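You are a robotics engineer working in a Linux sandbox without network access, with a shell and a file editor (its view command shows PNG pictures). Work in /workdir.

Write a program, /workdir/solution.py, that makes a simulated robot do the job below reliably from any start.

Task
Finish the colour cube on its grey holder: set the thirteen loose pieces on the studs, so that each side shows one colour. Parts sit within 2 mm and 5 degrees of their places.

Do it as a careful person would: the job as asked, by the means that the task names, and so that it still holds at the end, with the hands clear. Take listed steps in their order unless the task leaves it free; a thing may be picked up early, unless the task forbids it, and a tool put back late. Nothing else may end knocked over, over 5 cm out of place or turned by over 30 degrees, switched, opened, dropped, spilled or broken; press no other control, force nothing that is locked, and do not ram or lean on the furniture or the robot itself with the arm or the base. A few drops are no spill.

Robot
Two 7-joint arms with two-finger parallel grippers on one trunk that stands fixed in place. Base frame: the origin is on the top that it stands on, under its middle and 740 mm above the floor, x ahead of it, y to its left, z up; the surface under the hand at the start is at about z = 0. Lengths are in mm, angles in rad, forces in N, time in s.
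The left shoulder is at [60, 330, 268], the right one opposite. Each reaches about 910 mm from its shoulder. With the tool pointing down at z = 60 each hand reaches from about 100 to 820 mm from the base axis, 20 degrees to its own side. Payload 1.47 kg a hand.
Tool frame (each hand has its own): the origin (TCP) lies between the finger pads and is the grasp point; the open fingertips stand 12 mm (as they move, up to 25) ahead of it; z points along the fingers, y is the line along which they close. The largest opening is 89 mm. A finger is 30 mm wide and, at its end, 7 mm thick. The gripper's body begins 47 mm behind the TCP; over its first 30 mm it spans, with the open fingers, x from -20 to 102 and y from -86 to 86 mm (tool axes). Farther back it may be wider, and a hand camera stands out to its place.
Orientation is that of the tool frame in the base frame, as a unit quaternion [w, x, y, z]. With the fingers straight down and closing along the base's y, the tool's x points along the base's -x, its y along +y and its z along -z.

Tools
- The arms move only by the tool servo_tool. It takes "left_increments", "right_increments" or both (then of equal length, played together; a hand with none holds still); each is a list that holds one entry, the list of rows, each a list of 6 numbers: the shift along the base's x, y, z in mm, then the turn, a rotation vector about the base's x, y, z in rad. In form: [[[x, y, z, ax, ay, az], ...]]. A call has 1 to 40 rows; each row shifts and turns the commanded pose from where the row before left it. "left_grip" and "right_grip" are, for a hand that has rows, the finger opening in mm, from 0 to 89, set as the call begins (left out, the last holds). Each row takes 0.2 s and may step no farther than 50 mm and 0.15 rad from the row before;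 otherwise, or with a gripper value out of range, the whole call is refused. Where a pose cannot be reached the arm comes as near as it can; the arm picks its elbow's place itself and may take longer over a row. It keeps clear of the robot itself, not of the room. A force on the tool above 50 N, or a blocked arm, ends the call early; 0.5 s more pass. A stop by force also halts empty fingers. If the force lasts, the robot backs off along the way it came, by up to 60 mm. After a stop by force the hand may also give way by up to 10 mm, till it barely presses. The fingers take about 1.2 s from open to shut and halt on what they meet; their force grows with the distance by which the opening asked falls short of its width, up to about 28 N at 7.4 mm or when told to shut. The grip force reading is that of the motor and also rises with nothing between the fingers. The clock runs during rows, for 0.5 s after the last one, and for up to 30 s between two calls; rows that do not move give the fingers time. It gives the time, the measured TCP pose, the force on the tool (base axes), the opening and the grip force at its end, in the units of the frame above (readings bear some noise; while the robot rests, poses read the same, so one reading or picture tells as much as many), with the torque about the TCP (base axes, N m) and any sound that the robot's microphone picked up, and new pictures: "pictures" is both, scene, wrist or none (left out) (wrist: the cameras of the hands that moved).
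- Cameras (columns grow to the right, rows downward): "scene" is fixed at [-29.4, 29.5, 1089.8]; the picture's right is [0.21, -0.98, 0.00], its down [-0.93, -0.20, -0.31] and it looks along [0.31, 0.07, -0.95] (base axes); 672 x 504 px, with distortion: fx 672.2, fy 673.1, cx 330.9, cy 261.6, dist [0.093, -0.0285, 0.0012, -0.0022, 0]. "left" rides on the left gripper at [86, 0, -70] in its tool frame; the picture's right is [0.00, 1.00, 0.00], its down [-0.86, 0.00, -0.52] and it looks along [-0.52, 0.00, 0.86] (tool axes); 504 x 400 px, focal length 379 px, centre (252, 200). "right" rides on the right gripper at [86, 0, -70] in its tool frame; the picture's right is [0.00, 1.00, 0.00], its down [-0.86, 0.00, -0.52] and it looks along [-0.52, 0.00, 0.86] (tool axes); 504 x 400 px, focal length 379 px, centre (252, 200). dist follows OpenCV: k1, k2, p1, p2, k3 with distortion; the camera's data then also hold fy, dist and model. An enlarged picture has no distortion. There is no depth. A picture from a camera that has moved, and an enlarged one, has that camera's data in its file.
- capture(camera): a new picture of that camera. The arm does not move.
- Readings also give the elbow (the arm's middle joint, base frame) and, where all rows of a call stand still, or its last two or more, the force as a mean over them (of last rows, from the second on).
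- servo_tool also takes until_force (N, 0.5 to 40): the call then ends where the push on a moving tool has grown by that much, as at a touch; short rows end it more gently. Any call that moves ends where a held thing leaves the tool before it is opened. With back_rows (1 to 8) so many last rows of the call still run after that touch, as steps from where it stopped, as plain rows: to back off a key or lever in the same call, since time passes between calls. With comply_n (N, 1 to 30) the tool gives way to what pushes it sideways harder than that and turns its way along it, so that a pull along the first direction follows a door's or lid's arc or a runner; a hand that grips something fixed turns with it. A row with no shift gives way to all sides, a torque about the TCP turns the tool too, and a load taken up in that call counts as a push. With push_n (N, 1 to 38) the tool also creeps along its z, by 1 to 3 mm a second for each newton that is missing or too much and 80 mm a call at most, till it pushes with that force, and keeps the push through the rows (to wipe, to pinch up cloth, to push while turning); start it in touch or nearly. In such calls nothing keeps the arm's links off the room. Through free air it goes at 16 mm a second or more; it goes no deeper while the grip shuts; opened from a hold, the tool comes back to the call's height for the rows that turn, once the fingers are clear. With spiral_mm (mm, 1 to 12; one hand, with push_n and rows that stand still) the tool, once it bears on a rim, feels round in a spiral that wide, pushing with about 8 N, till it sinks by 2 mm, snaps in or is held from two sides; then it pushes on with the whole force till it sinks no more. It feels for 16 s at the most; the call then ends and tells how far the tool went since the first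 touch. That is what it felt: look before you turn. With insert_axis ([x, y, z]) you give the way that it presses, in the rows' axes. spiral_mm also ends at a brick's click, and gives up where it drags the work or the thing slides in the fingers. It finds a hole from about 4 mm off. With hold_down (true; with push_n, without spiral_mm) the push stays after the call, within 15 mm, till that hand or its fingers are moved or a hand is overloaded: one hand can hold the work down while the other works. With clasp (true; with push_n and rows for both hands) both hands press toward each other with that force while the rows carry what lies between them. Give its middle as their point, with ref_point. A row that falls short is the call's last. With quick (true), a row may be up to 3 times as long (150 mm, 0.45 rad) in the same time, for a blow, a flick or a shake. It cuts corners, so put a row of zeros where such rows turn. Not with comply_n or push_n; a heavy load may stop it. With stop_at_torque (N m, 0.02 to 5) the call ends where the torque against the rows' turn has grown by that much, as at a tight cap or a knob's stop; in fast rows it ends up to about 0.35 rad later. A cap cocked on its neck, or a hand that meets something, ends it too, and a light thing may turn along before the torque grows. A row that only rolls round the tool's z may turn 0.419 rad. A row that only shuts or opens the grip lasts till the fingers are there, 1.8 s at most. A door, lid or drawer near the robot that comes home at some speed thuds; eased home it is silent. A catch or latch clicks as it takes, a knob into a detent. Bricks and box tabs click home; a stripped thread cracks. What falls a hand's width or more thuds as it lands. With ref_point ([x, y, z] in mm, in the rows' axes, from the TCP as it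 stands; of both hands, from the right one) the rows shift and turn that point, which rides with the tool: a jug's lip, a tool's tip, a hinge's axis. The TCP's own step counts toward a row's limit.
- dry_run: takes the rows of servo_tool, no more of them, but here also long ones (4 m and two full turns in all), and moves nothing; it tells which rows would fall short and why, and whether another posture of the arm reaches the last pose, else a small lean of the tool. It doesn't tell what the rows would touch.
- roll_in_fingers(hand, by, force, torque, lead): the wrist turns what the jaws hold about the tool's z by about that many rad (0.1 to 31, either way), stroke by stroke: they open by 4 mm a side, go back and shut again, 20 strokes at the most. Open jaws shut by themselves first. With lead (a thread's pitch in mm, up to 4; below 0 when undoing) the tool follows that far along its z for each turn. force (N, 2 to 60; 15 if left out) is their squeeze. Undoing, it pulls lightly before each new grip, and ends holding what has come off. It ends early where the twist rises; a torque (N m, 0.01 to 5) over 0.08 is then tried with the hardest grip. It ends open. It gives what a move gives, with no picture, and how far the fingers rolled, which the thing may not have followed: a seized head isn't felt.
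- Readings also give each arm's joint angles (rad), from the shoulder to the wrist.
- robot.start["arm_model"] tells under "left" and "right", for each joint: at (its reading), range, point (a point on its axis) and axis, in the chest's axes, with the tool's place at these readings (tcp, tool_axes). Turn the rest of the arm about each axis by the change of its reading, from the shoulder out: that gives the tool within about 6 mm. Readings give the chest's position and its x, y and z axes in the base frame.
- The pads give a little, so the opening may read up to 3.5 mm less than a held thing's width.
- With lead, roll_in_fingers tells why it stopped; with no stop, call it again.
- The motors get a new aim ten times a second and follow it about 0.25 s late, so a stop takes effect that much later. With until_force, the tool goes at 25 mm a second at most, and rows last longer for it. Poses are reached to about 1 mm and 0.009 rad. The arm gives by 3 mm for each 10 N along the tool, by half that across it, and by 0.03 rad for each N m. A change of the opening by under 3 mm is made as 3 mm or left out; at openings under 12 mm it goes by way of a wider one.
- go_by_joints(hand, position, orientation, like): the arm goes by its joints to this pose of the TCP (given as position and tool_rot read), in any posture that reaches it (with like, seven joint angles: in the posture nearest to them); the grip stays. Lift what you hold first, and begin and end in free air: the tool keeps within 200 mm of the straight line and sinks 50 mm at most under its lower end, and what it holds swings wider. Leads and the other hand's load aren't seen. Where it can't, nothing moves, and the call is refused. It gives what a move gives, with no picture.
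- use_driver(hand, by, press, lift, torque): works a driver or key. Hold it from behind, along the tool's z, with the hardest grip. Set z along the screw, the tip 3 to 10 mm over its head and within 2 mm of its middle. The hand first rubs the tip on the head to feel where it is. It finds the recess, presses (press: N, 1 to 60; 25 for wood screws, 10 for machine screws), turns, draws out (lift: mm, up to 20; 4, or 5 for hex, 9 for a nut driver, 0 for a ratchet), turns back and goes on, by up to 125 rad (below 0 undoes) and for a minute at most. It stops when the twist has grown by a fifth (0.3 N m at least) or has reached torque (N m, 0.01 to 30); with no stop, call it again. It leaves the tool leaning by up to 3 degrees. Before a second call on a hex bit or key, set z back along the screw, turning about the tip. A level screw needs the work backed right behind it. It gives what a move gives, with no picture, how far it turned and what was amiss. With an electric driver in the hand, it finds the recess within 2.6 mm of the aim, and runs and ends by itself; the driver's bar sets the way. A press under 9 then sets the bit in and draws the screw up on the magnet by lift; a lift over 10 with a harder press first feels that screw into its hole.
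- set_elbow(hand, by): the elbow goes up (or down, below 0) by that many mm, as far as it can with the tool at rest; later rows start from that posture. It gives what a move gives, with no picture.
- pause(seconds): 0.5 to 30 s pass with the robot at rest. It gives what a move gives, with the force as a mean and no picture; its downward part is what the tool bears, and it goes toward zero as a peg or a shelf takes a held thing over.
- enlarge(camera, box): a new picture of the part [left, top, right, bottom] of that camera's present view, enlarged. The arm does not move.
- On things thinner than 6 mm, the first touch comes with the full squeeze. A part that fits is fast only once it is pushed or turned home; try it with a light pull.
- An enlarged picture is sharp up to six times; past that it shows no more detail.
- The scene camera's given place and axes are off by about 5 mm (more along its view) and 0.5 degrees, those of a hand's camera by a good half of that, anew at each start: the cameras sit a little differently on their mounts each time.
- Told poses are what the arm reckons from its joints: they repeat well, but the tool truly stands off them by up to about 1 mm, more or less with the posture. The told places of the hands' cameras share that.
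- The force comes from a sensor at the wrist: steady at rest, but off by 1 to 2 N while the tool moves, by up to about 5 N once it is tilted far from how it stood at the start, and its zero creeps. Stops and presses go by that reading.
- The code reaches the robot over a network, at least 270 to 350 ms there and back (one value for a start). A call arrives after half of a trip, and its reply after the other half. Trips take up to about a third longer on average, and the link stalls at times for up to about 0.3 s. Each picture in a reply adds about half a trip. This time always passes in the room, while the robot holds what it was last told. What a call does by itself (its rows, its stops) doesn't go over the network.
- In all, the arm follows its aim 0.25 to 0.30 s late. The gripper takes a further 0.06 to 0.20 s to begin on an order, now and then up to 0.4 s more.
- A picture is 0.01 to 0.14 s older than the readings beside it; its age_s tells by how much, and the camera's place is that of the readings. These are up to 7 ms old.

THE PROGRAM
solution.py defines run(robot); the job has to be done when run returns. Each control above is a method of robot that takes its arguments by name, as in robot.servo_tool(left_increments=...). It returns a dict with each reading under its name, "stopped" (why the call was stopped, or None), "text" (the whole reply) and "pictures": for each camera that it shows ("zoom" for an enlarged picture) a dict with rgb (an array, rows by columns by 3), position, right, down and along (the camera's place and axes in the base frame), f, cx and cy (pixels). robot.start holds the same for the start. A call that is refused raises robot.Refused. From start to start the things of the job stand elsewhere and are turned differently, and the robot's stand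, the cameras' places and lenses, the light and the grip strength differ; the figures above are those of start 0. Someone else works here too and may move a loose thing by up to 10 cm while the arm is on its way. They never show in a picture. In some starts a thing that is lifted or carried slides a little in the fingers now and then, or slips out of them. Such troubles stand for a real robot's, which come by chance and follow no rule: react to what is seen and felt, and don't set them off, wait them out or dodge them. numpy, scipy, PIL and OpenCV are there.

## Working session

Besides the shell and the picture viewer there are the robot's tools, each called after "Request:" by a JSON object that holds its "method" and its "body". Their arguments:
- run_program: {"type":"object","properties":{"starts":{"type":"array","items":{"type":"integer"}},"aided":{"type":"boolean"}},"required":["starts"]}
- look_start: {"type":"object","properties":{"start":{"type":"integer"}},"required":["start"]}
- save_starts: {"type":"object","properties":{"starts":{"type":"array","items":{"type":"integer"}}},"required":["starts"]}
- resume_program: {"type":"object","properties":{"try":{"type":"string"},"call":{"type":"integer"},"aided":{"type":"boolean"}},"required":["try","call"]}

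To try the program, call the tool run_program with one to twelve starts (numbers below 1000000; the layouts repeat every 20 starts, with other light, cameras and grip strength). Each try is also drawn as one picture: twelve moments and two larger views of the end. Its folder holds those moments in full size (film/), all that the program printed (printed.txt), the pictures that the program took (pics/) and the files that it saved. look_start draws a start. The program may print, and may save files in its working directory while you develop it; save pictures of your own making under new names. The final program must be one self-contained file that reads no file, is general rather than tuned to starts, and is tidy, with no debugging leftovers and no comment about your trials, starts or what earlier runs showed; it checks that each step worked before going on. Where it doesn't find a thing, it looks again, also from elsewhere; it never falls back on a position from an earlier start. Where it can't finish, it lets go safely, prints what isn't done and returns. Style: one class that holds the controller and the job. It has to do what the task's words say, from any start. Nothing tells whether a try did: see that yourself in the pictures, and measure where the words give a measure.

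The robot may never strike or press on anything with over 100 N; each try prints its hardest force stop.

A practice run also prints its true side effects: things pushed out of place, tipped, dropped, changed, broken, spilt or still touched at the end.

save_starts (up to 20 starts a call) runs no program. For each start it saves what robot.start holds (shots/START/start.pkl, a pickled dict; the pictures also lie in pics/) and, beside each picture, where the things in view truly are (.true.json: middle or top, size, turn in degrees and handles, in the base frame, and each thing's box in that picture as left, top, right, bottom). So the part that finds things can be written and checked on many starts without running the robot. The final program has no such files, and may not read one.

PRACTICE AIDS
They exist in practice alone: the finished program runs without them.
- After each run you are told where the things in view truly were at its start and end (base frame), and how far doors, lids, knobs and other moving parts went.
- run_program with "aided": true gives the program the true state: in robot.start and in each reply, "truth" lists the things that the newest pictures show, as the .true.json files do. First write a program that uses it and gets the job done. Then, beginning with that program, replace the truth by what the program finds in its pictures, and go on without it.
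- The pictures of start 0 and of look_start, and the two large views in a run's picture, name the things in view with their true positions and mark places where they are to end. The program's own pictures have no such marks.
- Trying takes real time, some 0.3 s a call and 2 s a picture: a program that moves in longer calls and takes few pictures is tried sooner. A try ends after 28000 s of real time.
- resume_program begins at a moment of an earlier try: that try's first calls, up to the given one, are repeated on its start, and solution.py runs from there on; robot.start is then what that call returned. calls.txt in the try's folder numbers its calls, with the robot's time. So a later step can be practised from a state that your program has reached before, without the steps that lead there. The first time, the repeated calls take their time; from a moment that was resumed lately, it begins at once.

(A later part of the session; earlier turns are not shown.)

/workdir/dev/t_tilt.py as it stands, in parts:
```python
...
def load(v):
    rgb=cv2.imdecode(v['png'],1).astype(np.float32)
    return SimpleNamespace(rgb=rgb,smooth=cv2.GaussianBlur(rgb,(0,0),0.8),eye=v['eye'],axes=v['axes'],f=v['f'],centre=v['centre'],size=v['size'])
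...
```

Request:
{"method": "run_program", "body": {"starts": [201,202,203,206,209,211,212,213,214,216], "aided": true}}

```text
start 201: the program ran to its end; ended at 1297 s after 663 calls; force stops 0; side effects: none; picture: runs/021_start201/film.png
truly, at the start (base frame, mm): studded piece middle [340.0, 265.0, 17.0], turned 178.0 degrees; studded piece middle [330.0, -11.0, 17.0], turned 61.0 degrees; studded piece middle [175.0, -422.0, 17.0], turned 75.0 degrees; studded piece middle [249.0, 88.0, 17.0], turned -123.0 degrees; plain piece middle [202.0, -199.0, 12.0], turned 145.0 degrees; edge piece middle [252.0, -36.0, 12.0], turned 75.0 degrees; edge piece middle [428.0, 18.0, 12.0], turned -134.0 degrees; edge piece middle [346.0, -466.0, 12.0], turned -174.0 degrees; edge piece middle [476.0, -132.0, 12.0], turned 59.0 degrees; corner piece middle [349.0, -259.0, 12.0], turned -40.0 degrees; corner piece middle [306.0, 136.0, 12.0], turned 169.0 degrees; corner piece middle [282.0, -180.0, 12.0], turned 5.0 degrees; corner piece middle [191.0, -291.0, 12.0], turned -159.0 degrees; tennis ball middle [532.0, 159.0, 33.0], turned 108.0 degrees; cube leaflet middle [633.0, -110.0, 133.0], turned -90.0 degrees
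truly, at the end (base frame, mm): studded piece middle [364.0, -85.0, 59.0], turned -89.0 degrees; studded piece middle [364.0, -135.0, 59.0], turned -90.0 degrees; studded piece middle [314.0, -135.0, 59.0], turned -91.0 degrees; studded piece middle [314.0, -85.0, 59.0], turned -91.0 degrees; plain piece middle [339.0, -110.0, 80.0], turned 178.0 degrees; edge piece middle [364.0, -110.0, 80.0], turned -90.0 degrees; edge piece middle [314.0, -110.0, 80.0], turned -90.0 degrees; edge piece middle [339.0, -85.0, 80.0], turned -90.0 degrees; edge piece middle [339.0, -135.0, 80.0], turned -89.0 degrees; corner piece middle [364.0, -85.0, 80.0], turned -90.0 degrees; corner piece middle [364.0, -135.0, 80.0], turned -90.0 degrees; corner piece middle [314.0, -135.0, 80.0], turned -91.0 degrees; corner piece middle [314.0, -85.0, 80.0], turned -92.0 degrees; tennis ball middle [532.0, 159.0, 33.0], turned 108.0 degrees; cube leaflet middle [638.0, -110.0, 133.0], turned -92.0 degrees
The cube is finished.
[170 303] DROP at [-28.9 -25.7 123.9] built 2
[212 389] pick (None, 'right', 1, (-0.35, -0.35)) [ 176.5 -136.3   31.9] False [-4.  0. 22.] 0
[224 417] inspect 0 of 1
[233 434] pick (None, 'right', 1, (-0.35, 0.87)) [ 178.8 -133.9   34.2] False [-4.  0. 22.] 0
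[279 531] pick ((-1, -1, 1), 'right', 4, (0, 1.08)) [ 354.8 -349.6   34.3] True [-4.  0. 22.] 0
[296 573] DROP at [-40.6 -45.3 123.8] built 2
[314 615] pick ((-1, -1, 1), 'left', 4, (0, 1.08)) [ 225.  -107.1   34.1] True [-4.  0. 22.] 0
[341 681] DROP at [-75.9  -8.3 123.9] built 2
[392 779] inspect 3 of 3
[492 975] pick ((0, 1, 2), 'right', 1, None) [ 354.4 -468.6   42.1] False [-4.  0. 30.] 0
[663 1297] END open [] pics 196 real 1196

start 202: the program ran to its end; ended at 2646 s after 1200 calls; force stops 0; side effects: none; picture: runs/021_start202/film.png
truly, at the start (base frame, mm): studded piece middle [270.0, 166.0, 17.0], turned 25.0 degrees; studded piece middle [260.0, -233.0, 17.0], turned -124.0 degrees; studded piece middle [303.0, -115.0, 17.0], turned 92.0 degrees; studded piece middle [201.0, 267.0, 17.0], turned 14.0 degrees; plain piece middle [269.0, -160.0, 12.0], turned 6.0 degrees; edge piece middle [424.0, 19.0, 12.0], turned -84.0 degrees; edge piece middle [345.0, 189.0, 12.0], turned 27.0 degrees; edge piece middle [129.0, -90.0, 12.0], turned -94.0 degrees; edge piece middle [419.0, 209.0, 12.0], turned -166.0 degrees; corner piece middle [404.0, 109.0, 12.0], turned -10.0 degrees; corner piece middle [246.0, 382.0, 12.0], turned -35.0 degrees; corner piece middle [128.0, 135.0, 12.0], turned -88.0 degrees; corner piece middle [54.0, 135.0, 12.0], turned 64.0 degrees; cube leaflet middle [583.0, 40.0, 133.0], turned -90.0 degrees; tennis ball middle [444.0, 365.0, 33.0], turned 98.0 degrees
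truly, at the end (base frame, mm): studded piece middle [314.0, 15.0, 59.0], turned -92.0 degrees; studded piece middle [264.0, 15.0, 59.0], turned -90.0 degrees; studded piece middle [264.0, 65.0, 59.0], turned -90.0 degrees; plain piece middle [289.0, 40.0, 80.0], turned -180.0 degrees; edge piece middle [314.0, 40.0, 80.0], turned -90.0 degrees; edge piece middle [264.0, 40.0, 80.0], turned -90.0 degrees; edge piece middle [289.0, 65.0, 80.0], turned -90.0 degrees; edge piece middle [289.0, 15.0, 80.0], turned -91.0 degrees; corner piece middle [314.0, 65.0, 80.0], turned -89.0 degrees; corner piece middle [314.0, 15.0, 80.0], turned -91.0 degrees; corner piece middle [264.0, 15.0, 80.0], turned -90.0 degrees; corner piece middle [263.0, 66.0, 80.0], turned -90.0 degrees; tennis ball middle [444.0, 365.0, 33.0], turned 98.0 degrees; fan motor middle [369.0, -540.0, 11.0], turned -90.0 degrees; fan shell middle [247.0, -560.0, 11.0], turned -87.0 degrees
The cube is finished.
[692 1595] pick (None, 'right', 0, (0.7, 0.7)) [426.9  23.2  38.5] False [-7.  0. 28.] -0.3
[697 1611] pick (None, 'right', 2, (0.35, 0.35)) [446.3  11.8  39.7] False [ 0.  0. 29.] 0
[700 1624] pick (None, 'right', 0, (0.35, 0.35)) [433.7  17.7  34.5] False [-4.  0. 22.] -0.3
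[703 1639] pick (None, 'right', 2, (-0.35, -0.35)) [429.5  22.1  40. ] False [ 0.  0. 29.] -0.3
[748 1746] pick (None, 'left', 0, (0, 0)) [440.   16.3  34.5] False [-4.  0. 22.] 0
[777 1817] pick (None, 'left', 4, (0, 1.08)) [410.9  27.3  34.4] True [-4.  0. 22.] 0
[784 1833] LEAN ['move', 'set_down', 'handle'] ['the left wrist leant on something, up to 54 N', 'hardest press of base, trunk or arm so far: 53 N']
[784 1833] STOP ['move', 'set_down', 'handle'] [336.1, 423.8, 43.3] stopped in row 5 (left hand): the arm was blocked (hand on something o
[786 1836] LEAN ['move', 'swing', 'survey'] ['the left wrist leant on something, up to 12 N', 'hardest press of base, trunk or arm so far: 53 N']
[824 1912] STOP ['move', 'travel', 'place'] [340.5, -75.9, 84.7] stopped in row 8 (left hand): the held thing left the tool; the comman
[847 1954] DROP at [  31.9 -138.1  123.7] built 1
[871 2006] pick ((1, -1, 1), 'right', 4, (0, 1.08)) [ 369.1 -108.8   34.4] True [-4.  0. 22.] 0
[957 2173] inspect 3 of 3
[1200 2646] END open [] pics 504 real 2446

start 203: the program ran to its end; ended at 1176 s after 617 calls; force stops 0; side effects: none; picture: runs/021_start203/film.png
truly, at the start (base frame, mm): studded piece middle [191.0, 96.0, 17.0], turned 31.0 degrees; studded piece middle [238.0, -135.0, 17.0], turned 40.0 degrees; studded piece middle [188.0, -252.0, 17.0], turned -40.0 degrees; studded piece middle [308.0, 243.0, 17.0], turned 140.0 degrees; plain piece middle [384.0, -109.0, 12.0], turned -79.0 degrees; edge piece middle [457.0, -7.0, 12.0], turned 103.0 degrees; edge piece middle [244.0, -59.0, 12.0], turned 50.0 degrees; edge piece middle [385.0, -178.0, 12.0], turned -126.0 degrees; edge piece middle [256.0, 95.0, 12.0], turned -24.0 degrees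; corner piece middle [351.0, -296.0, 12.0], turned -107.0 degrees; corner piece middle [413.0, 143.0, 12.0], turned 48.0 degrees; corner piece middle [435.0, -203.0, 12.0], turned -58.0 degrees; corner piece middle [411.0, -26.0, 12.0], turned 21.0 degrees; cube leaflet middle [617.0, -69.0, 133.0], turned -94.0 degrees; tennis ball middle [489.0, 322.0, 33.0], turned 77.0 degrees
truly, at the end (base frame, mm): studded piece middle [364.0, 15.0, 59.0], turned -90.0 degrees; studded piece middle [364.0, -35.0, 59.0], turned -90.0 degrees; studded piece middle [314.0, -35.0, 59.0], turned -90.0 degrees; studded piece middle [314.0, 15.0, 59.0], turned -90.0 degrees; plain piece middle [339.0, -10.0, 80.0], turned 90.0 degrees; edge piece middle [364.0, -10.0, 80.0], turned -90.0 degrees; edge piece middle [314.0, -10.0, 80.0], turned -90.0 degrees; edge piece middle [339.0, 15.0, 80.0], turned -90.0 degrees; edge piece middle [339.0, -35.0, 80.0], turned -90.0 degrees; corner piece middle [364.0, 15.0, 80.0], turned -90.0 degrees; corner piece middle [364.0, -35.0, 80.0], turned -90.0 degrees; corner piece middle [314.0, -35.0, 80.0], turned -90.0 degrees; corner piece middle [314.0, 15.0, 80.0], turned -90.0 degrees; tennis ball middle [489.0, 322.0, 33.0], turned 77.0 degrees
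The cube is finished.
[115 205] DROP at [ 73.2  37.7 123.6] built 0
[136 249] pick ((1, 1, 1), 'left', 4, (0, 1.08)) [435.4  32.8  41.6] True [ 0.  0. 29.] 0
[174 323] DROP at [ 29.2 -21.1 123.6] built 1
[194 360] pick ((1, -1, 1), 'right', 4, (0, 1.08)) [ 298.6 -136.7   34.3] True [-4.  0. 22.] 0
[347 646] DROP at [-27.2  31.3 148.9] built 6
[374 697] pick ((-1, 0, 2), 'left', 0, (0, 1.08)) [304.   99.5  34.1] True [-4.  0. 22.] 0
[393 741] pick ((-1, 0, 2), 'left', 4, (0, 1.08)) [332.2 175.8  34.5] True [-4.  0. 22.] 0
[537 1002] pick ((-1, 1, 2), 'right', 3, (0, 0)) [412.9 -24.2  34.1] False [-4.  0. 22.] -0.3
[555 1044] pick ((-1, 1, 2), 'left', 3, (0, 0)) [414.2 -25.2  34.1] False [-4.  0. 22.] -0.3
[558 1051] pick ((-1, 1, 2), 'left', 3, (-0.35, -0.35)) [421.6 -24.8  39.8] False [ 0.  0. 29.] 0
[617 1175] END open [] pics 179 real 1050

start 206: the program ran to its end; ended at 966 s after 567 calls; force stops 0; side effects: none; picture: runs/021_start206/film.png
truly, at the start (base frame, mm): studded piece middle [483.0, 397.0, 17.0], turned -161.0 degrees; studded piece middle [391.0, -275.0, 17.0], turned 106.0 degrees; studded piece middle [488.0, -84.0, 17.0], turned 50.0 degrees; studded piece middle [446.0, 222.0, 17.0], turned 179.0 degrees; plain piece middle [391.0, -124.0, 12.0], turned 161.0 degrees; edge piece middle [393.0, 221.0, 12.0], turned 25.0 degrees; edge piece middle [343.0, -53.0, 12.0], turned -90.0 degrees; edge piece middle [312.0, 226.0, 12.0], turned -84.0 degrees; edge piece middle [403.0, 284.0, 12.0], turned -50.0 degrees; corner piece middle [391.0, -13.0, 12.0], turned 49.0 degrees; corner piece middle [489.0, 321.0, 12.0], turned -50.0 degrees; corner piece middle [255.0, -145.0, 12.0], turned 109.0 degrees; corner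 piece middle [325.0, -104.0, 12.0], turned -132.0 degrees; tennis ball middle [575.0, 383.0, 33.0], turned 102.0 degrees; cube leaflet middle [633.0, 90.0, 133.0], turned -90.0 degrees
truly, at the end (base frame, mm): studded piece middle [364.0, 65.0, 59.0], turned -90.0 degrees; studded piece middle [314.0, 65.0, 59.0], turned -90.0 degrees; studded piece middle [314.0, 115.0, 59.0], turned -90.0 degrees; plain piece middle [339.0, 90.0, 80.0], turned 0.0 degrees; edge piece middle [364.0, 90.0, 80.0], turned -90.0 degrees; edge piece middle [314.0, 90.0, 80.0], turned -90.0 degrees; edge piece middle [339.0, 115.0, 80.0], turned -90.0 degrees; edge piece middle [339.0, 65.0, 80.0], turned -90.0 degrees; corner piece middle [364.0, 115.0, 80.0], turned -90.0 degrees; corner piece middle [364.0, 65.0, 80.0], turned -89.0 degrees; corner piece middle [314.0, 65.0, 80.0], turned -90.0 degrees; corner piece middle [314.0, 115.0, 80.0], turned -90.0 degrees; fan motor middle [419.0, -490.0, 11.0], turned -90.0 degrees; tennis ball middle [575.0, 383.0, 33.0], turned 102.0 degrees; fan shell middle [297.0, -510.0, 11.0], turned -87.0 degrees; fan rotor middle [434.0, -585.0, 10.0], turned -90.0 degrees
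The cube is finished.
[213 346] STOP ['move', 'travel', 'place'] [371.9, -47.3, 85.2] stopped in row 8 (right hand): the held thing left the tool; the comma
[279 460] DROP at [ 13.6 -15.2 149. ] built 6
[304 509] pick ((-1, 0, 2), 'right', 4, (-0.35, 0.87)) [367.9 -57.5  36.2] True [-7.  0. 28.] 0
[423 707] DROP at [-31.4 -32.4 148. ] built 11
[470 790] DROP at [-38.1  42.7 148.7] built 12
[506 856] pick ((-1, 1, 2), 'right', 0, (-0.35, 0.87)) [161.  306.7  31.1] True [-4.  0. 22.] 0
[523 883] pick ((-1, 1, 2), 'right', 4, (0, 1.08)) [330.  -67.7  34.9] True [-4.  0. 22.] 0
[567 966] END open [] pics 180 real 915

start 209: the program ran to its end; ended at 993 s after 543 calls; force stops 0; side effects: none; picture: runs/021_start209/film.png
truly, at the start (base frame, mm): studded piece middle [359.0, 45.0, 17.0], turned 36.0 degrees; studded piece middle [194.0, -336.0, 17.0], turned -57.0 degrees; studded piece middle [417.0, -154.0, 17.0], turned 158.0 degrees; studded piece middle [86.0, -163.0, 17.0], turned -118.0 degrees; plain piece middle [364.0, -298.0, 12.0], turned 111.0 degrees; edge piece middle [268.0, 130.0, 12.0], turned 119.0 degrees; edge piece middle [431.0, 23.0, 12.0], turned 62.0 degrees; edge piece middle [302.0, -292.0, 12.0], turned 149.0 degrees; edge piece middle [149.0, -88.0, 12.0], turned -12.0 degrees; corner piece middle [388.0, -98.0, 12.0], turned -140.0 degrees; corner piece middle [78.0, -68.0, 12.0], turned -56.0 degrees; corner piece middle [188.0, -242.0, 12.0], turned 47.0 degrees; corner piece middle [329.0, -208.0, 12.0], turned -124.0 degrees; tennis ball middle [514.0, 151.0, 33.0], turned 118.0 degrees; cube leaflet middle [583.0, -155.0, 133.0], turned -91.0 degrees
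truly, at the end (base frame, mm): studded piece middle [314.0, -85.0, 59.0], turned -90.0 degrees; studded piece middle [314.0, -135.0, 59.0], turned -90.0 degrees; studded piece middle [264.0, -135.0, 59.0], turned -90.0 degrees; studded piece middle [264.0, -85.0, 59.0], turned -90.0 degrees; plain piece middle [289.0, -110.0, 80.0], turned -90.0 degrees; edge piece middle [314.0, -110.0, 80.0], turned -90.0 degrees; edge piece middle [264.0, -110.0, 80.0], turned -90.0 degrees; edge piece middle [289.0, -85.0, 80.0], turned -91.0 degrees; edge piece middle [289.0, -135.0, 80.0], turned -90.0 degrees; corner piece middle [314.0, -85.0, 80.0], turned -90.0 degrees; corner piece middle [314.0, -135.0, 80.0], turned -90.0 degrees; corner piece middle [264.0, -135.0, 80.0], turned -89.0 degrees; corner piece middle [264.0, -85.0, 80.0], turned -90.0 degrees; cube leaflet middle [583.0, -155.0, 133.0], turned -91.0 degrees; tennis ball middle [514.0, 151.0, 33.0], turned 118.0 degrees
The cube is finished.
[168 300] DROP at [ 27.8 -24.6 124.1] built 1
[270 500] inspect 1 of 1
[543 993] END open [] pics 199 real 1031

start 211: the program ran to its end; ended at 1380 s after 747 calls; force stops 0; side effects: none; picture: runs/021_start211/film.png
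truly, at the start (base frame, mm): studded piece middle [350.0, 322.0, 17.0], turned -142.0 degrees; studded piece middle [387.0, -132.0, 17.0], turned -8.0 degrees; studded piece middle [347.0, -228.0, 17.0], turned -82.0 degrees; studded piece middle [160.0, 31.0, 17.0], turned -90.0 degrees; plain piece middle [310.0, -326.0, 12.0], turned -166.0 degrees; edge piece middle [163.0, 80.0, 12.0], turned -116.0 degrees; edge piece middle [218.0, -304.0, 12.0], turned 41.0 degrees; edge piece middle [377.0, -82.0, 12.0], turned -85.0 degrees; edge piece middle [276.0, -193.0, 12.0], turned -106.0 degrees; corner piece middle [226.0, 76.0, 12.0], turned -124.0 degrees; corner piece middle [56.0, 180.0, 12.0], turned 147.0 degrees; corner piece middle [354.0, 44.0, 12.0], turned 124.0 degrees; corner piece middle [355.0, -182.0, 12.0], turned -18.0 degrees; tennis ball middle [432.0, 244.0, 33.0], turned 92.0 degrees; cube leaflet middle [533.0, -60.0, 133.0], turned -90.0 degrees
truly, at the end (base frame, mm): studded piece middle [264.0, -35.0, 59.0], turned -90.0 degrees; studded piece middle [264.0, -85.0, 59.0], turned -90.0 degrees; studded piece middle [214.0, -85.0, 59.0], turned -90.0 degrees; studded piece middle [214.0, -35.0, 59.0], turned -91.0 degrees; plain piece middle [239.0, -60.0, 80.0], turned -90.0 degrees; edge piece middle [264.0, -60.0, 80.0], turned -90.0 degrees; edge piece middle [214.0, -60.0, 80.0], turned -90.0 degrees; edge piece middle [239.0, -35.0, 80.0], turned -90.0 degrees; edge piece middle [239.0, -85.0, 80.0], turned -90.0 degrees; corner piece middle [264.0, -35.0, 80.0], turned -90.0 degrees; corner piece middle [264.0, -85.0, 80.0], turned -90.0 degrees; corner piece middle [214.0, -85.0, 80.0], turned -90.0 degrees; corner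 piece middle [214.0, -35.0, 80.0], turned -91.0 degrees; tennis ball middle [432.0, 244.0, 33.0], turned 92.0 degrees; cube leaflet middle [538.0, -60.0, 133.0], turned -89.0 degrees
The cube is finished.
[233 430] pick ((1, -1, 1), 'right', 5, (-0.35, -0.35)) [ 421.  -154.4   32.3] False [-4.  0. 22.] 0.3
[240 440] pick ((1, -1, 1), 'right', 5, (-0.55, -0.55)) [ 421.8 -157.2   39.7] False [ 7.  0. 28.] 0.3
[294 541] inspect 3 of 3
[304 560] pick ((1, -1, 1), 'left', 4, (0.35, 0.35)) [ 421.  -155.    39.2] False [ 0.  0. 29.] 0.3
[311 575] pick ((1, -1, 1), 'left', 5, (-0.35, -0.35)) [ 420.9 -153.5   32.4] False [-4.  0. 22.] 0.3
[318 587] pick ((1, -1, 1), 'left', 5, (-0.55, -0.55)) [ 421.4 -155.9   39.2] False [ 7.  0. 28.] 0.3
[340 636] pick ((1, -1, 1), 'right', 4, (0, 1.08)) [ 358.2 -257.7   35. ] True [-4.  0. 22.] 0
[379 708] DROP at [  0.5   4.3 148.6] built 4
[425 791] LEAN ['swing', 'travel', 'pick'] ['the left upper arm leant on something, up to 51 N', 'hardest press of base, trunk or arm so far: 48 N']
[425 791] STOP ['swing', 'travel', 'pick'] [45.1, 162.6, 224.4] stopped (left hand): the arm was blocked (upper arm on something outsi
[470 881] pick ((0, 0, 2), 'right', 4, (0, 1.08)) [246.3  65.3  34.5] True [-4.  0. 22.] 0
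[486 914] DROP at [ -0.6   2.9 148.3] built 4
[564 1065] inspect 1 of 1
[747 1380] END open [] pics 273 real 1338

start 212: the program ran to its end; ended at 1100 s after 558 calls; force stops 0; side effects: none; picture: runs/021_start212/film.png
truly, at the start (base frame, mm): studded piece middle [446.0, 245.0, 17.0], turned -67.0 degrees; studded piece middle [398.0, -132.0, 17.0], turned -7.0 degrees; studded piece middle [453.0, 20.0, 17.0], turned 174.0 degrees; studded piece middle [472.0, 85.0, 17.0], turned -109.0 degrees; plain piece middle [211.0, -233.0, 12.0], turned 128.0 degrees; edge piece middle [278.0, 88.0, 12.0], turned 105.0 degrees; edge piece middle [483.0, -332.0, 12.0], turned -13.0 degrees; edge piece middle [349.0, -189.0, 12.0], turned -163.0 degrees; corner piece middle [456.0, -139.0, 12.0], turned -48.0 degrees; corner piece middle [247.0, -4.0, 12.0], turned 130.0 degrees; corner piece middle [359.0, 121.0, 12.0], turned 81.0 degrees; corner piece middle [425.0, 165.0, 12.0], turned 149.0 degrees; cube leaflet middle [633.0, 4.0, 133.0], turned -91.0 degrees; tennis ball middle [559.0, 300.0, 33.0], turned 67.0 degrees
truly, at the end (base frame, mm): studded piece middle [364.0, -35.0, 59.0], turned -90.0 degrees; studded piece middle [314.0, -35.0, 59.0], turned -89.0 degrees; studded piece middle [314.0, 15.0, 59.0], turned -90.0 degrees; plain piece middle [339.0, -10.0, 80.0], turned -90.0 degrees; edge piece middle [364.0, -10.0, 80.0], turned -90.0 degrees; edge piece middle [314.0, -10.0, 80.0], turned -90.0 degrees; edge piece middle [339.0, 15.0, 80.0], turned -90.0 degrees; edge piece middle [339.0, -35.0, 80.0], turned -90.0 degrees; corner piece middle [364.0, 15.0, 80.0], turned -90.0 degrees; corner piece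 middle [365.0, -35.0, 80.0], turned -90.0 degrees; corner piece middle [314.0, -35.0, 80.0], turned -89.0 degrees; corner piece middle [314.0, 15.0, 80.0], turned -90.0 degrees; tennis ball middle [559.0, 300.0, 33.0], turned 67.0 degrees; fan motor middle [419.0, -590.0, 11.0], turned -90.0 degrees
The cube is finished.
[127 242] DROP at [ 27.2  27.9 123.5] built 0
[158 307] pick ((1, 1, 1), 'left', 4, (0, 1.08)) [389.4 109.1  34.3] True [-4.  0. 22.] 0
[239 456] DROP at [-35.3  18.7 123.9] built 3
[259 494] pick ((-1, 1, 1), 'right', 4, (0, 1.08)) [171.8  86.5  34.3] True [-4.  0. 22.] 0
[304 586] DROP at [ -1.5  -2.2 148.4] built 4
[361 725] inspect 1 of 1
[558 1099] END open [] pics 177 real 1040

start 213: the program ran to its end; ended at 1046 s after 562 calls; force stops 0; side effects: none; picture: runs/021_start213/film.png
truly, at the start (base frame, mm): studded piece middle [451.0, 269.0, 17.0], turned -118.0 degrees; studded piece middle [226.0, 52.0, 17.0], turned 9.0 degrees; studded piece middle [212.0, -203.0, 17.0], turned 155.0 degrees; studded piece middle [417.0, 52.0, 17.0], turned 143.0 degrees; plain piece middle [452.0, -97.0, 12.0], turned -161.0 degrees; edge piece middle [427.0, 114.0, 12.0], turned 172.0 degrees; edge piece middle [477.0, 2.0, 12.0], turned -10.0 degrees; edge piece middle [146.0, -215.0, 12.0], turned 166.0 degrees; edge piece middle [373.0, -232.0, 12.0], turned 17.0 degrees; corner piece middle [389.0, -393.0, 12.0], turned -101.0 degrees; corner piece middle [176.0, 145.0, 12.0], turned -169.0 degrees; corner piece middle [271.0, -164.0, 12.0], turned -10.0 degrees; corner piece middle [347.0, 80.0, 12.0], turned 16.0 degrees; cube leaflet middle [633.0, -60.0, 133.0], turned -90.0 degrees; tennis ball middle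 [583.0, 214.0, 33.0], turned 99.0 degrees
truly, at the end (base frame, mm): studded piece middle [364.0, -35.0, 59.0], turned -90.0 degrees; studded piece middle [364.0, -85.0, 59.0], turned -90.0 degrees; studded piece middle [314.0, -85.0, 59.0], turned -91.0 degrees; studded piece middle [314.0, -35.0, 59.0], turned -90.0 degrees; plain piece middle [339.0, -60.0, 80.0], turned 0.0 degrees; edge piece middle [364.0, -60.0, 80.0], turned -90.0 degrees; edge piece middle [314.0, -60.0, 80.0], turned -90.0 degrees; edge piece middle [339.0, -35.0, 80.0], turned -90.0 degrees; edge piece middle [339.0, -85.0, 80.0], turned -90.0 degrees; corner piece middle [364.0, -35.0, 80.0], turned -90.0 degrees; corner piece middle [364.0, -85.0, 80.0], turned -89.0 degrees; corner piece middle [314.0, -85.0, 80.0], turned -91.0 degrees; corner piece middle [314.0, -35.0, 80.0], turned -90.0 degrees
The cube is finished.
[118 213] DROP at [ 27.4  29.6 123.8] built 0
[133 243] pick ((1, 1, 1), 'left', 4, (0, 1.08)) [371.9  38.   40.5] True [-7.  0. 28.] 0
[212 390] DROP at [-12.5  28.1 123.4] built 3
[236 434] pick ((-1, 1, 1), 'left', 4, (0, 1.08)) [152.6 -80.   34.4] True [-4.  0. 22.] 0
[250 466] DROP at [-64.5  -7.2 123.6] built 3
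[278 530] pick ((-1, 1, 1), 'right', 4, (0, 1.08)) [117.7 -33.1  34.4] True [-4.  0. 22.] 0
[284 540] STOP ['move', 'travel', 'set_down'] [416.9, -321.0, 85.3] stopped in row 6 (right hand): the held thing left the tool; the comma
[284 540] set_down [ 416.9 -321.    85.3] False
[308 588] pick ((-1, 1, 1), 'right', 4, (-0.35, 0.87)) [ 492.7 -248.6   31.7] True [-4.  0. 22.] 0
[562 1045] END open [] pics 165 real 1014

start 214: the program ran to its end; ended at 876 s after 503 calls; force stops 0; side effects: none; picture: runs/021_start214/film.png
truly, at the start (base frame, mm): studded piece middle [403.0, -81.0, 17.0], turned 167.0 degrees; studded piece middle [366.0, 51.0, 17.0], turned -178.0 degrees; studded piece middle [448.0, -205.0, 17.0], turned -9.0 degrees; studded piece middle [172.0, -48.0, 17.0], turned -77.0 degrees; plain piece middle [308.0, -184.0, 12.0], turned -69.0 degrees; edge piece middle [76.0, 125.0, 12.0], turned -95.0 degrees; edge piece middle [378.0, -273.0, 12.0], turned 66.0 degrees; edge piece middle [192.0, -94.0, 12.0], turned 7.0 degrees; edge piece middle [116.0, -15.0, 12.0], turned 22.0 degrees; corner piece middle [432.0, 48.0, 12.0], turned 89.0 degrees; corner piece middle [394.0, 320.0, 12.0], turned 115.0 degrees; corner piece middle [107.0, 39.0, 12.0], turned -36.0 degrees; corner piece middle [333.0, 173.0, 12.0], turned -73.0 degrees; cube leaflet middle [583.0, -10.0, 133.0], turned -90.0 degrees; tennis ball middle [492.0, 310.0, 33.0], turned 65.0 degrees
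truly, at the end (base frame, mm): studded piece middle [314.0, 15.0, 59.0], turned -90.0 degrees; studded piece middle [314.0, -35.0, 59.0], turned -90.0 degrees; studded piece middle [264.0, -35.0, 59.0], turned -90.0 degrees; studded piece middle [264.0, 15.0, 59.0], turned -90.0 degrees; plain piece middle [289.0, -10.0, 80.0], turned -91.0 degrees; edge piece middle [314.0, -10.0, 80.0], turned -89.0 degrees; edge piece middle [264.0, -10.0, 80.0], turned -91.0 degrees; edge piece middle [289.0, 15.0, 80.0], turned -90.0 degrees; edge piece middle [289.0, -35.0, 80.0], turned -90.0 degrees; corner piece middle [314.0, 15.0, 80.0], turned -90.0 degrees; corner piece middle [314.0, -35.0, 80.0], turned -90.0 degrees; corner piece middle [264.0, -35.0, 80.0], turned -90.0 degrees; corner piece middle [264.0, 15.0, 80.0], turned -90.0 degrees; tennis ball middle [492.0, 310.0, 33.0], turned 65.0 degrees; fan motor middle [369.0, -590.0, 11.0], turned -90.0 degrees
The cube is finished.
[315 526] DROP at [ -0.4 -31.2 149.3] built 8
[407 708] inspect 1 of 1
[503 876] END open [] pics 189 real 885

start 216: the program ran to its end; ended at 1146 s after 633 calls; force stops 0; side effects: none; picture: runs/021_start216/film.png
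truly, at the start (base frame, mm): studded piece middle [268.0, 138.0, 17.0], turned 115.0 degrees; studded piece middle [214.0, 141.0, 17.0], turned 134.0 degrees; studded piece middle [393.0, -330.0, 17.0], turned -46.0 degrees; studded piece middle [405.0, 190.0, 17.0], turned 110.0 degrees; plain piece middle [355.0, -210.0, 12.0], turned -1.0 degrees; edge piece middle [369.0, 86.0, 12.0], turned -118.0 degrees; edge piece middle [165.0, -284.0, 12.0], turned -148.0 degrees; edge piece middle [424.0, -242.0, 12.0], turned -58.0 degrees; edge piece middle [269.0, -121.0, 12.0], turned -91.0 degrees; corner piece middle [230.0, 53.0, 12.0], turned -173.0 degrees; corner piece middle [479.0, 109.0, 12.0], turned 105.0 degrees; corner piece middle [463.0, -53.0, 12.0], turned -20.0 degrees; corner piece middle [181.0, 344.0, 12.0], turned 5.0 degrees; cube leaflet middle [625.0, 22.0, 133.0], turned -92.0 degrees; tennis ball middle [557.0, 316.0, 33.0], turned 98.0 degrees
truly, at the end (base frame, mm): studded piece middle [364.0, 15.0, 59.0], turned -90.0 degrees; studded piece middle [364.0, -35.0, 59.0], turned -90.0 degrees; studded piece middle [314.0, -35.0, 59.0], turned -90.0 degrees; studded piece middle [314.0, 15.0, 59.0], turned -90.0 degrees; plain piece middle [339.0, -10.0, 80.0], turned 179.0 degrees; edge piece middle [364.0, -10.0, 80.0], turned -90.0 degrees; edge piece middle [314.0, -10.0, 80.0], turned -90.0 degrees; edge piece middle [339.0, 15.0, 80.0], turned -90.0 degrees; edge piece middle [339.0, -35.0, 80.0], turned -90.0 degrees; corner piece middle [364.0, 15.0, 80.0], turned -90.0 degrees; corner piece middle [364.0, -35.0, 80.0], turned -89.0 degrees; corner piece middle [314.0, -35.0, 80.0], turned -90.0 degrees; corner piece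 middle [314.0, 15.0, 80.0], turned -91.0 degrees; tennis ball middle [557.0, 316.0, 33.0], turned 98.0 degrees
The cube is finished.
[164 286] DROP at [-64.9 -19.1 123.6] built 2
[182 326] pick ((-1, -1, 1), 'left', 4, (0, 1.08)) [153.7  -9.9  34.3] True [-4.  0. 22.] 0
[244 441] DROP at [  0.8 -11.2 149.2] built 4
[317 595] inspect 0 of 1
[419 757] DROP at [ -1.5  30.5 149.3] built 7
[496 921] inspect 1 of 1
[633 1146] END open [] pics 217 real 1157
```

```bash
cd /workdir && grep -h "pick (\|DROP\|inspect\|set_down \[\|lose \[\|LEAN\|perched" runs/021_start202/trace.txt | cut -c1-150 | head -90; awk -F'[][ ]' '$2>=777 && $2<=787' runs/021_start202/trace.txt | cut -c1-220
```

```text
[125 240] pick ((1, 1, 1), 'right', 0, None) [272.5 168.8  42.2] True [ 0.  0. 30.] 0
[127 246] DROP at [ 69.8  -0.8 123.1] built 0
[130 251] lose [358.2  39.  144.9] None
[211 419]    move/travel/inspect left [369.3, 40.6, 165.2] o 88.8 F [-0.3, -0.5, 0.1]  
[214 424]    move/travel/inspect left [289.3, 121.7, 164.9] o 88.8 F [-0.2, -0.2, 0.1]  
[217 434]    move/travel/inspect left [209.7, 42.1, 165.1] o 88.8 F [-0.4, -0.3, 0.1]  
[220 439]    move/travel/inspect left [290.5, -38.1, 164.9] o 88.8 F [-0.4, -0.1, 0.1]  
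[221 439] inspect 0 of 1
[296 602]    move/travel/inspect left [369.6, 41.4, 164.0] o 88.8 F [0.0, -0.5, 0.1]  
[299 608]    move/travel/inspect left [288.9, 122.0, 164.6] o 88.8 F [-0.4, -0.5, 0.2]  
[302 618]    move/travel/inspect left [209.9, 42.5, 164.2] o 88.8 F [-0.3, -0.4, 0.1]  
[305 623]    move/travel/inspect left [290.1, -38.1, 165.0] o 88.8 F [-0.4, -0.6, 0.2]  
[306 623] inspect 0 of 1
[399 824]    move/travel/inspect right [368.5, 39.4, 164.9] o 88.8 F [0.3, 0.1, 0.4]  
[402 829]    move/travel/inspect right [288.1, 119.9, 164.3] o 88.8 F [0.6, 0.1, 0.6]  
[405 835]    move/travel/inspect right [208.0, 39.8, 164.7] o 88.8 F [0.5, 0.3, 0.2]  
[408 845]    move/travel/inspect right [286.7, -39.7, 165.1] o 88.8 F [0.2, 0.2, 0.4]  
[409 845] inspect 0 of 1
[447 934] pick (None, 'right', 0, (0, 0)) [438.7  15.5  34. ] False [-4.  0. 22.] 0
[450 948] pick (None, 'right', 2, (0, 0)) [437.1  15.6  41.5] False [ 0.  0. 29.] 0
[455 965] pick (None, 'left', 0, (0, 0)) [440.3  13.8  34.6] False [-4.  0. 22.] 0
[458 975] pick (None, 'left', 0, (0.35, 0.35)) [434.1  17.2  35. ] False [-4.  0. 22.] -0.3
[463 995] pick (None, 'right', 2, (0.35, 0.35)) [446.2  11.4  40.2] False [ 0.  0. 29.] 0
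[465 1004] pick ((1, -1, 1), 'right', 0, None) [ 259.2 -232.2   42.3] None [ 0.  0. 30.] 0
[470 1011] pick ((1, -1, 1), 'left', 0, None) [ 259.2 -232.2   42.3] False [ 0.  0. 30.] 0
[511 1103] pick (None, 'right', 0, (0.35, 0.35)) [433.2  17.5  34.3] False [-4.  0. 22.] -0.3
[514 1118] pick (None, 'right', 2, (-0.35, -0.35)) [429.4  21.8  39.8] False [ 0.  0. 29.] -0.3
[517 1132] pick (None, 'right', 0, (0, 0)) [440.4  14.1  34.5] False [-4.  0. 22.] 0
[520 1145] pick (None, 'right', 2, (0, 0)) [437.3  16.1  41.6] False [ 0.  0. 29.] 0
[525 1162] pick (None, 'left', 0, (0, 0)) [440.4  14.1  34.6] False [-4.  0. 22.] 0
[528 1175] pick (None, 'left', 2, (0, 0)) [443.9  15.2  40.9] False [ 7.  0. 28.] 0.3
[531 1184] pick (None, 'left', 2, (0.35, 0.35)) [447.9  15.1  40. ] False [ 0.  0. 29.] 0.3
[534 1197] pick (None, 'left', 0, (0.35, 0.35)) [435.   18.6  35. ] False [-4.  0. 22.] -0.3
[540 1210] pick ((-1, -1, 1), 'left', 2, None) [ 304.2 -114.    42.5] True [ 0.  0. 30.] 0
[562 1244] pick ((-1, 1, 1), 'right', 1, None) [201.2 271.1  42.5] None [ 0.  0. 30.] 0
[569 1258] pick ((-1, 1, 1), 'right', 2, None) [201.2 271.1  42.5] True [ 0.  0. 30.] 0
[572 1264] lose [222.8 192.9 144.7] None
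[589 1299] pick ((-1, 1, 1), 'left', 2, None) [218.4 208.   42.1] None [ 0.  0. 30.] 0
[590 1302] pick ((-1, 1, 1), 'left', 1, None) [218.4 208.   42.1] None [ 0.  0. 30.] 0
[597 1317] pick ((-1, 1, 1), 'right', 2, None) [218.4 208.   42.1] True [ 0.  0. 30.] 0
[599 1324] DROP at [-23.8  25.9 124.1] built 1
[602 1330] lose [264.6  65.4 145.6] None
[641 1420] pick (None, 'right', 2, (0.35, 0.35)) [446.5  11.7  39.8] False [ 0.  0. 29.] 0
[644 1435] pick (None, 'right', 0, (0.35, 0.35)) [434.1  18.2  35. ] False [-4.  0. 22.] -0.3
[647 1444] pick (None, 'right', 0, (0.7, 0.7)) [427.3  23.4  38.5] False [-7.  0. 28.] -0.3
[650 1459] pick (None, 'left', 0, (0.7, 0.7)) [427.2  23.8  38.2] None [-7.  0. 28.] -0.3
[654 1471] pick (None, 'right', 2, (-0.35, -0.35)) [429.3  22.1  39.5] False [ 0.  0. 29.] -0.3
[657 1485] pick (None, 'right', 0, (0, 0)) [440.2  14.1  34.5] False [-4.  0. 22.] 0
[660 1498] pick (None, 'right', 2, (0, 0)) [437.6  16.1  41.9] False [ 0.  0. 29.] 0
[665 1517] pick (None, 'left', 0, (0, 0)) [439.9  13.6  34.5] False [-4.  0. 22.] 0
[667 1521]    move/travel/inspect left [370.1, 41.0, 165.6] o 88.8 F [-0.3, 0.5, 0.4]  
[670 1527]    move/travel/inspect left [289.6, 120.3, 164.9] o 88.8 F [-0.2, 0.3, 0.3]  
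[673 1537]    move/travel/inspect left [210.3, 41.6, 165.6] o 88.8 F [-0.2, 0.2, 0.3]  
[676 1542]    move/travel/inspect left [291.0, -38.9, 165.5] o 88.8 F [-0.4, 0.5, -0.1]  
[677 1542] inspect 1 of 1
[680 1553] pick (None, 'left', 2, (0, 0)) [444.2  14.8  40.8] False [ 7.  0. 28.] 0.3
[683 1563] pick (None, 'left', 2, (0.35, 0.35)) [453.4  14.6  36.6] False [ 7.  0. 28.] 0.3
[686 1576] pick (None, 'left', 0, (0.35, 0.35)) [433.6  18.8  34.7] False [-4.  0. 22.] -0.3
[688 1586] pick (None, 'left', 0, (0.7, 0.7)) [426.9  23.2  38.5] None [-7.  0. 28.] -0.3
[692 1595] pick (None, 'right', 0, (0.7, 0.7)) [426.9  23.2  38.5] False [-7.  0. 28.] -0.3
[697 1611] pick (None, 'right', 2, (0.35, 0.35)) [446.3  11.8  39.7] False [ 0.  0. 29.] 0
[700 1624] pick (None, 'right', 0, (0.35, 0.35)) [433.7  17.7  34.5] False [-4.  0. 22.] -0.3
[703 1639] pick (None, 'right', 2, (-0.35, -0.35)) [429.5  22.1  40. ] False [ 0.  0. 29.] -0.3
[737 1723] pick (None, 'left', 0, (-0.35, -0.35)) [445.5  14.1  39.7] None [ 0.  0. 29.] 0
[742 1734] pick (None, 'right', 0, (-0.35, -0.35)) [445.5  14.1  39.7] None [ 0.  0. 29.] 0
[748 1746] pick (None, 'left', 0, (0, 0)) [440.   16.3  34.5] False [-4.  0. 22.] 0
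[750 1755] pick (None, 'left', 0, (-0.35, -0.35)) [446.2  11.3  40.1] None [ 0.  0. 29.] 0
[755 1767] pick (None, 'right', 0, (-0.35, -0.35)) [446.2  11.3  40.1] None [ 0.  0. 29.] 0
[757 1770] pick (None, 'right', 0, (0, 0)) [440.7  13.6  34.8] None [-4.  0. 22.] 0
[765 1788] pick (None, 'left', 2, (0, 0)) [444.   14.5  40.8] True [ 7.  0. 28.] 0.3
[771 1803] set_down [348.1 294.8  87.8] True
[777 1817] pick (None, 'left', 4, (0, 1.08)) [410.9  27.3  34.4] True [-4.  0. 22.] 0
[784 1833] LEAN ['move', 'set_down', 'handle'] ['the left wrist leant on something, up to 54 N', 'hardest press of base, trunk or arm so far: 53 N']
[785 1833] set_down [336.1 423.8  43.3] True
[786 1836] LEAN ['move', 'swing', 'survey'] ['the left wrist leant on something, up to 12 N', 'hardest press of base, trunk or arm so far: 53 N']
[801 1866] pick (None, 'right', 1, (-0.55, -0.55)) [ 267.3 -295.2   37. ] True [ 0.  0. 29.] 0
[807 1878] set_down [ 389.  -119.3   76.6] True
[822 1909] pick ((1, -1, 1), 'left', 3, None) [ 356.3 -139.4   41.9] True [ 0.  0. 30.] 0
[825 1913] lose [340.1 -76.  145.2] None
[845 1951] pick ((1, -1, 1), 'right', 0, None) [ 346.6 -102.5   42. ] True [ 0.  0. 30.] 0
[847 1954] DROP at [  31.9 -138.1  123.7] built 1
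[850 1960] lose [320.5 -97.9 145.1] None
[871 2006] pick ((1, -1, 1), 'right', 4, (0, 1.08)) [ 369.1 -108.8   34.4] True [-4.  0. 22.] 0
[881 2026] set_down [ 378.5 -192.8   51.8] True
[887 2040] pick ((1, -1, 1), 'right', 3, None) [ 358.5 -145.9   42.7] True [ 0.  0. 30.] 0
[907 2070] pick (None, 'right', 2, (-0.55, -0.55)) [ 63.  130.6  37. ] None [ 0.  0. 29.] -0.3
[913 2082] pick (None, 'right', 0, (-0.55, -0.55)) [ 91.5 121.4  37. ] True [ 0.  0. 29.] 0
[919 2095] set_down [ 389.1 -120.4   76.1] True
[931 2125] pick ((-1, 1, 1), 'right', 1, None) [ 355.4 -140.4   41.9] True [ 0.  0. 30.] 0
[947 2152]    move/travel/inspect right [368.7, 40.6, 165.3] o 88.8 F [0.6, -0.6, 0.2]  ['hardest press of base, trunk or arm so far: 53 N']
[777 1817]    grip/pick/handle left [410.3, 25.0, 34.3] o 24.4 F [-0.4, 0.4, 0.9]  
[777 1817] pick (None, 'left', 4, (0, 1.08)) [410.9  27.3  34.4] True [-4.  0. 22.] 0
[778 1819]    move/swing/travel left [410.3, 25.8, 225.3] o 24.4 F [-0.2, 0.1, 0.6]  
[779 1823]    swing/travel/set_down left [348.8, 427.6, 225.0] o 24.4 F [0.3, 0.4, 0.6]  
[781 1825]    move/travel/set_down left [348.9, 427.9, 50.5] o 24.4 F [0.3, 0.8, 0.9]  
[782 1829]    move/set_down/handle left [349.0, 427.7, 33.3] o 24.4 F [0.0, 0.7, 1.7] stopped in row 15 (left hand): the force on the tool changed by as much as was asked; the  
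[783 1831]    grip/set_down/handle left [349.0, 427.6, 33.3] o 34.8 F [0.2, 0.4, 1.0]  
[784 1833]    move/set_down/handle left [336.1, 423.8, 43.3] o 34.8 F [0.2, 0.2, 1.3] stopped in row 5 (left hand): the arm was blocked (hand on something outside); the command ['the left wrist leant on something, up to 
[784 1833] LEAN ['move', 'set_down', 'handle'] ['the left wrist leant on something, up to 54 N', 'hardest press of base, trunk or arm so far: 53 N']
[784 1833] STOP ['move', 'set_down', 'handle'] [336.1, 423.8, 43.3] stopped in row 5 (left hand): the arm was blocked (hand on something o
[785 1833]   examine [356.5 411.9  12.5] [343.7 414.7  13.4] ,,,,., 1.0 stud [0.3 1.3 3.6] yaw -158.0 tilt 0
[785 1833] set_down [336.1 423.8  43.3] True
[786 1836]    move/swing/survey left [335.7, 423.6, 225.6] o 34.8 F [0.2, 0.3, 0.9]  ['the left wrist leant on something, up to 12 N', 'hardest press of base, trunk or arm so far: 53 N']
[786 1836] LEAN ['move', 'swing', 'survey'] ['the left wrist leant on something, up to 12 N', 'hardest press of base, trunk or arm so far: 53 N']
[787 1839]    swing/survey/advance left [289.6, 201.1, 279.8] o 34.8 F [-0.1, 0.4, 0.6]  ['hardest press of base, trunk or arm so far: 53 N']
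```

```bash
cd /workdir && awk -F'[][ ]' '$2>=415 && $2<=430' runs/021_start211/trace.txt | cut -c1-250; python3 - <<'E'
import pickle,numpy as np
np.set_printoptions(precision=2,suppress=True,linewidth=200)
for s,a,b in ((211,420,427),(202,778,786)):
    M,free,start=pickle.load(open(f'runs/021_start{s}/moves.pkl','rb'))
    for m in M:
        if a<=m['n']<=b: print(s,m['n'],m['name'],m['hand'],np.array(m['before']),np.array(m['after']),np.round(m['k'].get('like',0),2),m['k'].get('position'))
E
```

```text
[415 766]   examine [-17.9 299.8  12.5] NONE q 0.33 corn [  73.9 -119.8   -0.5] yaw 147.0 tilt 0
[415 766] observed 9 known 7 of 9 chance 1.62
[415 766]    overhang 18.86 ['swing', 'survey', 'advance', 'build']
[415 766]    overhang 21.62 ['swing', 'survey', 'advance', 'build']
[416 774]    swing/survey/advance left [398.7, -61.0, 279.6] o 88.3 F [-0.4, 0.0, 0.1]  
[417 774]    wall 548.0
[418 774]   examine [ 450.8 -114.4   12.5] NONE q 0.3 edge [-73.8  32.4  -0.5] yaw -85.0 tilt 0
[418 774] observed 9 known 7 of 9 chance 1.58
[419 780]    swing/survey/advance left [479.4, -60.4, 280.4] o 88.3 F [-0.4, -0.2, 0.1]  
[420 780]    wall 548.0
[420 780] observed 9 known 7 of 9 chance 1.57
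[421 780] dry ['travel', 'pick', 'handle'] left hand would fall short: row 17, 18, 19, 20 (row 17: the arm would meet the robot's body; short by 6.0 mm and 0.017 rad; no clear posture reaches the last pose from here; it does with the tool turn
[422 785]    swing/travel/pick left [34.3, 147.1, 225.2] o 88.3 F [-0.6, 0.0, 0.2]  
[423 785] dry ['travel', 'pick', 'handle'] left hand would fall short: row 1, 2 (row 1: the arm would meet the robot's body; short by 136.0 mm and 0.0 rad; no clear posture reaches the last pose from here; it does with the tool turned by [-0.1
[423 785] pick (None, 'left', 0, (-0.55, -0.55)) [ 47.4 166.8  37. ] None [ 0.  0. 29.] 0
[423 785]    overhang 39.6 ['reachable', 'travel', 'pick', 'handle']
[423 785]    overhang 11.57 ['swing', 'travel', 'pick', 'handle']
[423 785]    overhang 31.71 ['swing', 'travel', 'pick', 'handle']
[424 787]    swing/travel/pick left [41.2, 156.9, 224.9] o 88.3 F [-0.6, -0.2, 0.1]  
[424 787]    overhang 63.56 ['reachable', 'travel', 'pick', 'handle']
[424 787] pick (None, 'left', 0, (-0.35, -0.35)) [ 49.6 170.   31.6] None [-4.  0. 22.] 0
[424 787]    overhang 100.5 ['swing', 'travel', 'pick', 'handle']
[424 787]    overhang 91.35 ['swing', 'travel', 'pick', 'handle']
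[424 787]    overhang 82.2 ['swing', 'travel', 'pick', 'handle']
[424 787] pick (None, 'left', 3, (0.35, 0.35)) [ 58.9 177.4  34.3] None [-4.  0. 22.] 0
[424 787]    overhang 20.75 ['swing', 'travel', 'pick', 'handle']
[424 787]    overhang 40.55 ['swing', 'travel', 'pick', 'handle']
[425 791]    swing/travel/pick left [45.1, 162.6, 224.4] o 88.3 F [-0.4, -0.2, 0.2] stopped (left hand): the arm was blocked (upper arm on something outside); the commanded p ['the left upper arm leant on something, up to 51 N', 'hardest press of bas
[425 791] LEAN ['swing', 'travel', 'pick'] ['the left upper arm leant on something, up to 51 N', 'hardest press of base, trunk or arm so far: 48 N']
[425 791] STOP ['swing', 'travel', 'pick'] [45.1, 162.6, 224.4] stopped (left hand): the arm was blocked (upper arm on something outsi
[425 791] pick (None, 'left', 2, (0.35, 0.35)) [ 53.7 176.3  34.3] None [-4.  0. 22.] 0
[425 791]    overhang 89.7 ['swing', 'travel', 'pick', 'handle']
[425 791]    overhang 79.31 ['swing', 'travel', 'pick', 'handle']
[425 791]    overhang 71.8 ['swing', 'travel', 'pick', 'handle']
[425 791] pick (None, 'left', 1, (-0.35, -0.35)) [ 65.2 173.2  31.6] None [-4.  0. 22.] 0
[425 791]    overhang 46.43 ['swing', 'travel', 'pick', 'handle']
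[425 791]    overhang 38.38 ['swing', 'travel', 'pick', 'handle']
[425 791]    overhang 39.01 ['swing', 'travel', 'pick', 'handle']
[425 791] pick (None, 'left', 1, (-0.55, -0.55)) [ 63.  174.7  39.8] None [ 7.  0. 28.] 0
[425 791]    overhang 54.16 ['swing', 'park', 'use', 'travel']
[425 791]    overhang 50.44 ['swing', 'park', 'use', 'travel']
[425 791]    overhang 50.39 ['swing', 'park', 'use', 'travel']
[425 791]    overhang 11.65 ['swing', 'park', 'use', 'travel']
[425 791]    overhang 15.58 ['swing', 'park', 'use', 'travel']
[425 791]    overhang 22.77 ['swing', 'park', 'use', 'travel']
[426 796]    swing/park/use left [460.6, 197.7, 360.1] o 88.3 F [-0.5, 0.0, 0.3]  ['hardest press of base, trunk or arm so far: 48 N']
[427 797]    swing/park/use left [359.6, 330.2, 360.0] o 88.3 F [-0.3, -0.2, 0.1]  ['hardest press of base, trunk or arm so far: 48 N']
[428 797] dry ['travel', 'pick', 'handle'] right hand would fall short: row 21, 22, 23, 24 (row 21: the arm would meet the other arm; short by 4.0 mm and 0.0 rad; no clear posture reaches the last pose from here; it does with the tool turned b
[429 797] REFUSED go_by_joints ['swing', 'travel', 'pick'] it found no way there; nothing moved
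[430 797] REFUSED go_by_joints ['swing', 'travel', 'pick'] it found no way there; nothing moved
[430 797] pick (None, 'right', 1, (0, 0)) [ 59.1 177.2  34.3] None [-4.  0. 22.] 0
211 422 go_by_joints left [ 0.74  0.33  0.01  1.46  0.    1.34 -0.03] [ 1.84 -0.53  0.05  2.53 -0.12  1.67 -0.26] [ 1.89 -0.53  0.    2.53 -0.13  1.67 -0.24] [34.560069789214566, 147.08380766224593, 225.0]
211 424 go_by_joints left [ 1.84 -0.53  0.05  2.53 -0.12  1.67 -0.26] [ 1.78 -0.78  0.04  2.66 -0.09  1.59 -0.33] [ 1.83 -0.78  0.    2.66 -0.11  1.59 -0.3 ] [41.10645647221074, 157.07783947305222, 225.0]
211 425 go_by_joints left [ 1.78 -0.78  0.04  2.66 -0.09  1.59 -0.33] [ 1.74 -0.81  0.06  2.68 -0.08  1.6   2.67] [ 1.82 -0.81  0.    2.68 -0.11  1.61  2.83] [45.22423560772265, 163.36424106571607, 225.0]
211 426 go_by_joints left [ 1.74 -0.81  0.06  2.68 -0.08  1.6   2.67] [ 0.33 -0.18 -0.    1.86 -0.    1.47  0.32] [ 0.32 -0.19  0.    1.87  0.    1.47  0.32] [460.0, 198.0, 360.0]
211 427 go_by_joints left [ 0.33 -0.18 -0.    1.86 -0.    1.47  0.32] [ 0.   -0.59  0.    2.2  -0.    1.54  0.  ] [-0.   -0.6   0.    2.2   0.    1.54 -0.  ] [360.0, 330.0, 360.0]
202 778 servo_tool left [ 0.62  0.32  0.1   2.27 -0.05  0.56 -1.02] [ 0.59 -0.01  0.13  2.06  0.    1.09 -1.05] 0 None
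202 779 go_by_joints left [ 0.59 -0.01  0.13  2.06  0.    1.09 -1.05] [-0.93 -0.21 -0.05  2.52  0.85  1.58 -2.45] [-0.99 -0.2  -0.    2.51  0.85  1.59 -2.46] [348.5219200898447, 427.84140702499155, 225.0]
202 781 servo_tool left [-0.93 -0.21 -0.05  2.52  0.85  1.58 -2.45] [-0.89  0.3  -0.04  2.52  0.98  1.26 -2.86] 0 None
202 782 servo_tool left [-0.89  0.3  -0.04  2.52  0.98  1.26 -2.86] [-0.89  0.36 -0.04  2.5   0.99  1.23 -2.9 ] 0 None
202 783 servo_tool left [-0.89  0.36 -0.04  2.5   0.99  1.23 -2.9 ] [-0.89  0.36 -0.04  2.51  0.99  1.23 -2.9 ] 0 None
202 784 servo_tool left [-0.89  0.36 -0.04  2.51  0.99  1.23 -2.9 ] [-0.9   0.35 -0.05  2.5   0.93  1.29 -2.86] 0 None
202 786 servo_tool left [-0.9   0.35 -0.05  2.5   0.93  1.29 -2.86] [-0.91 -0.2  -0.1   2.52  0.81  1.63 -2.48] 0 None
```

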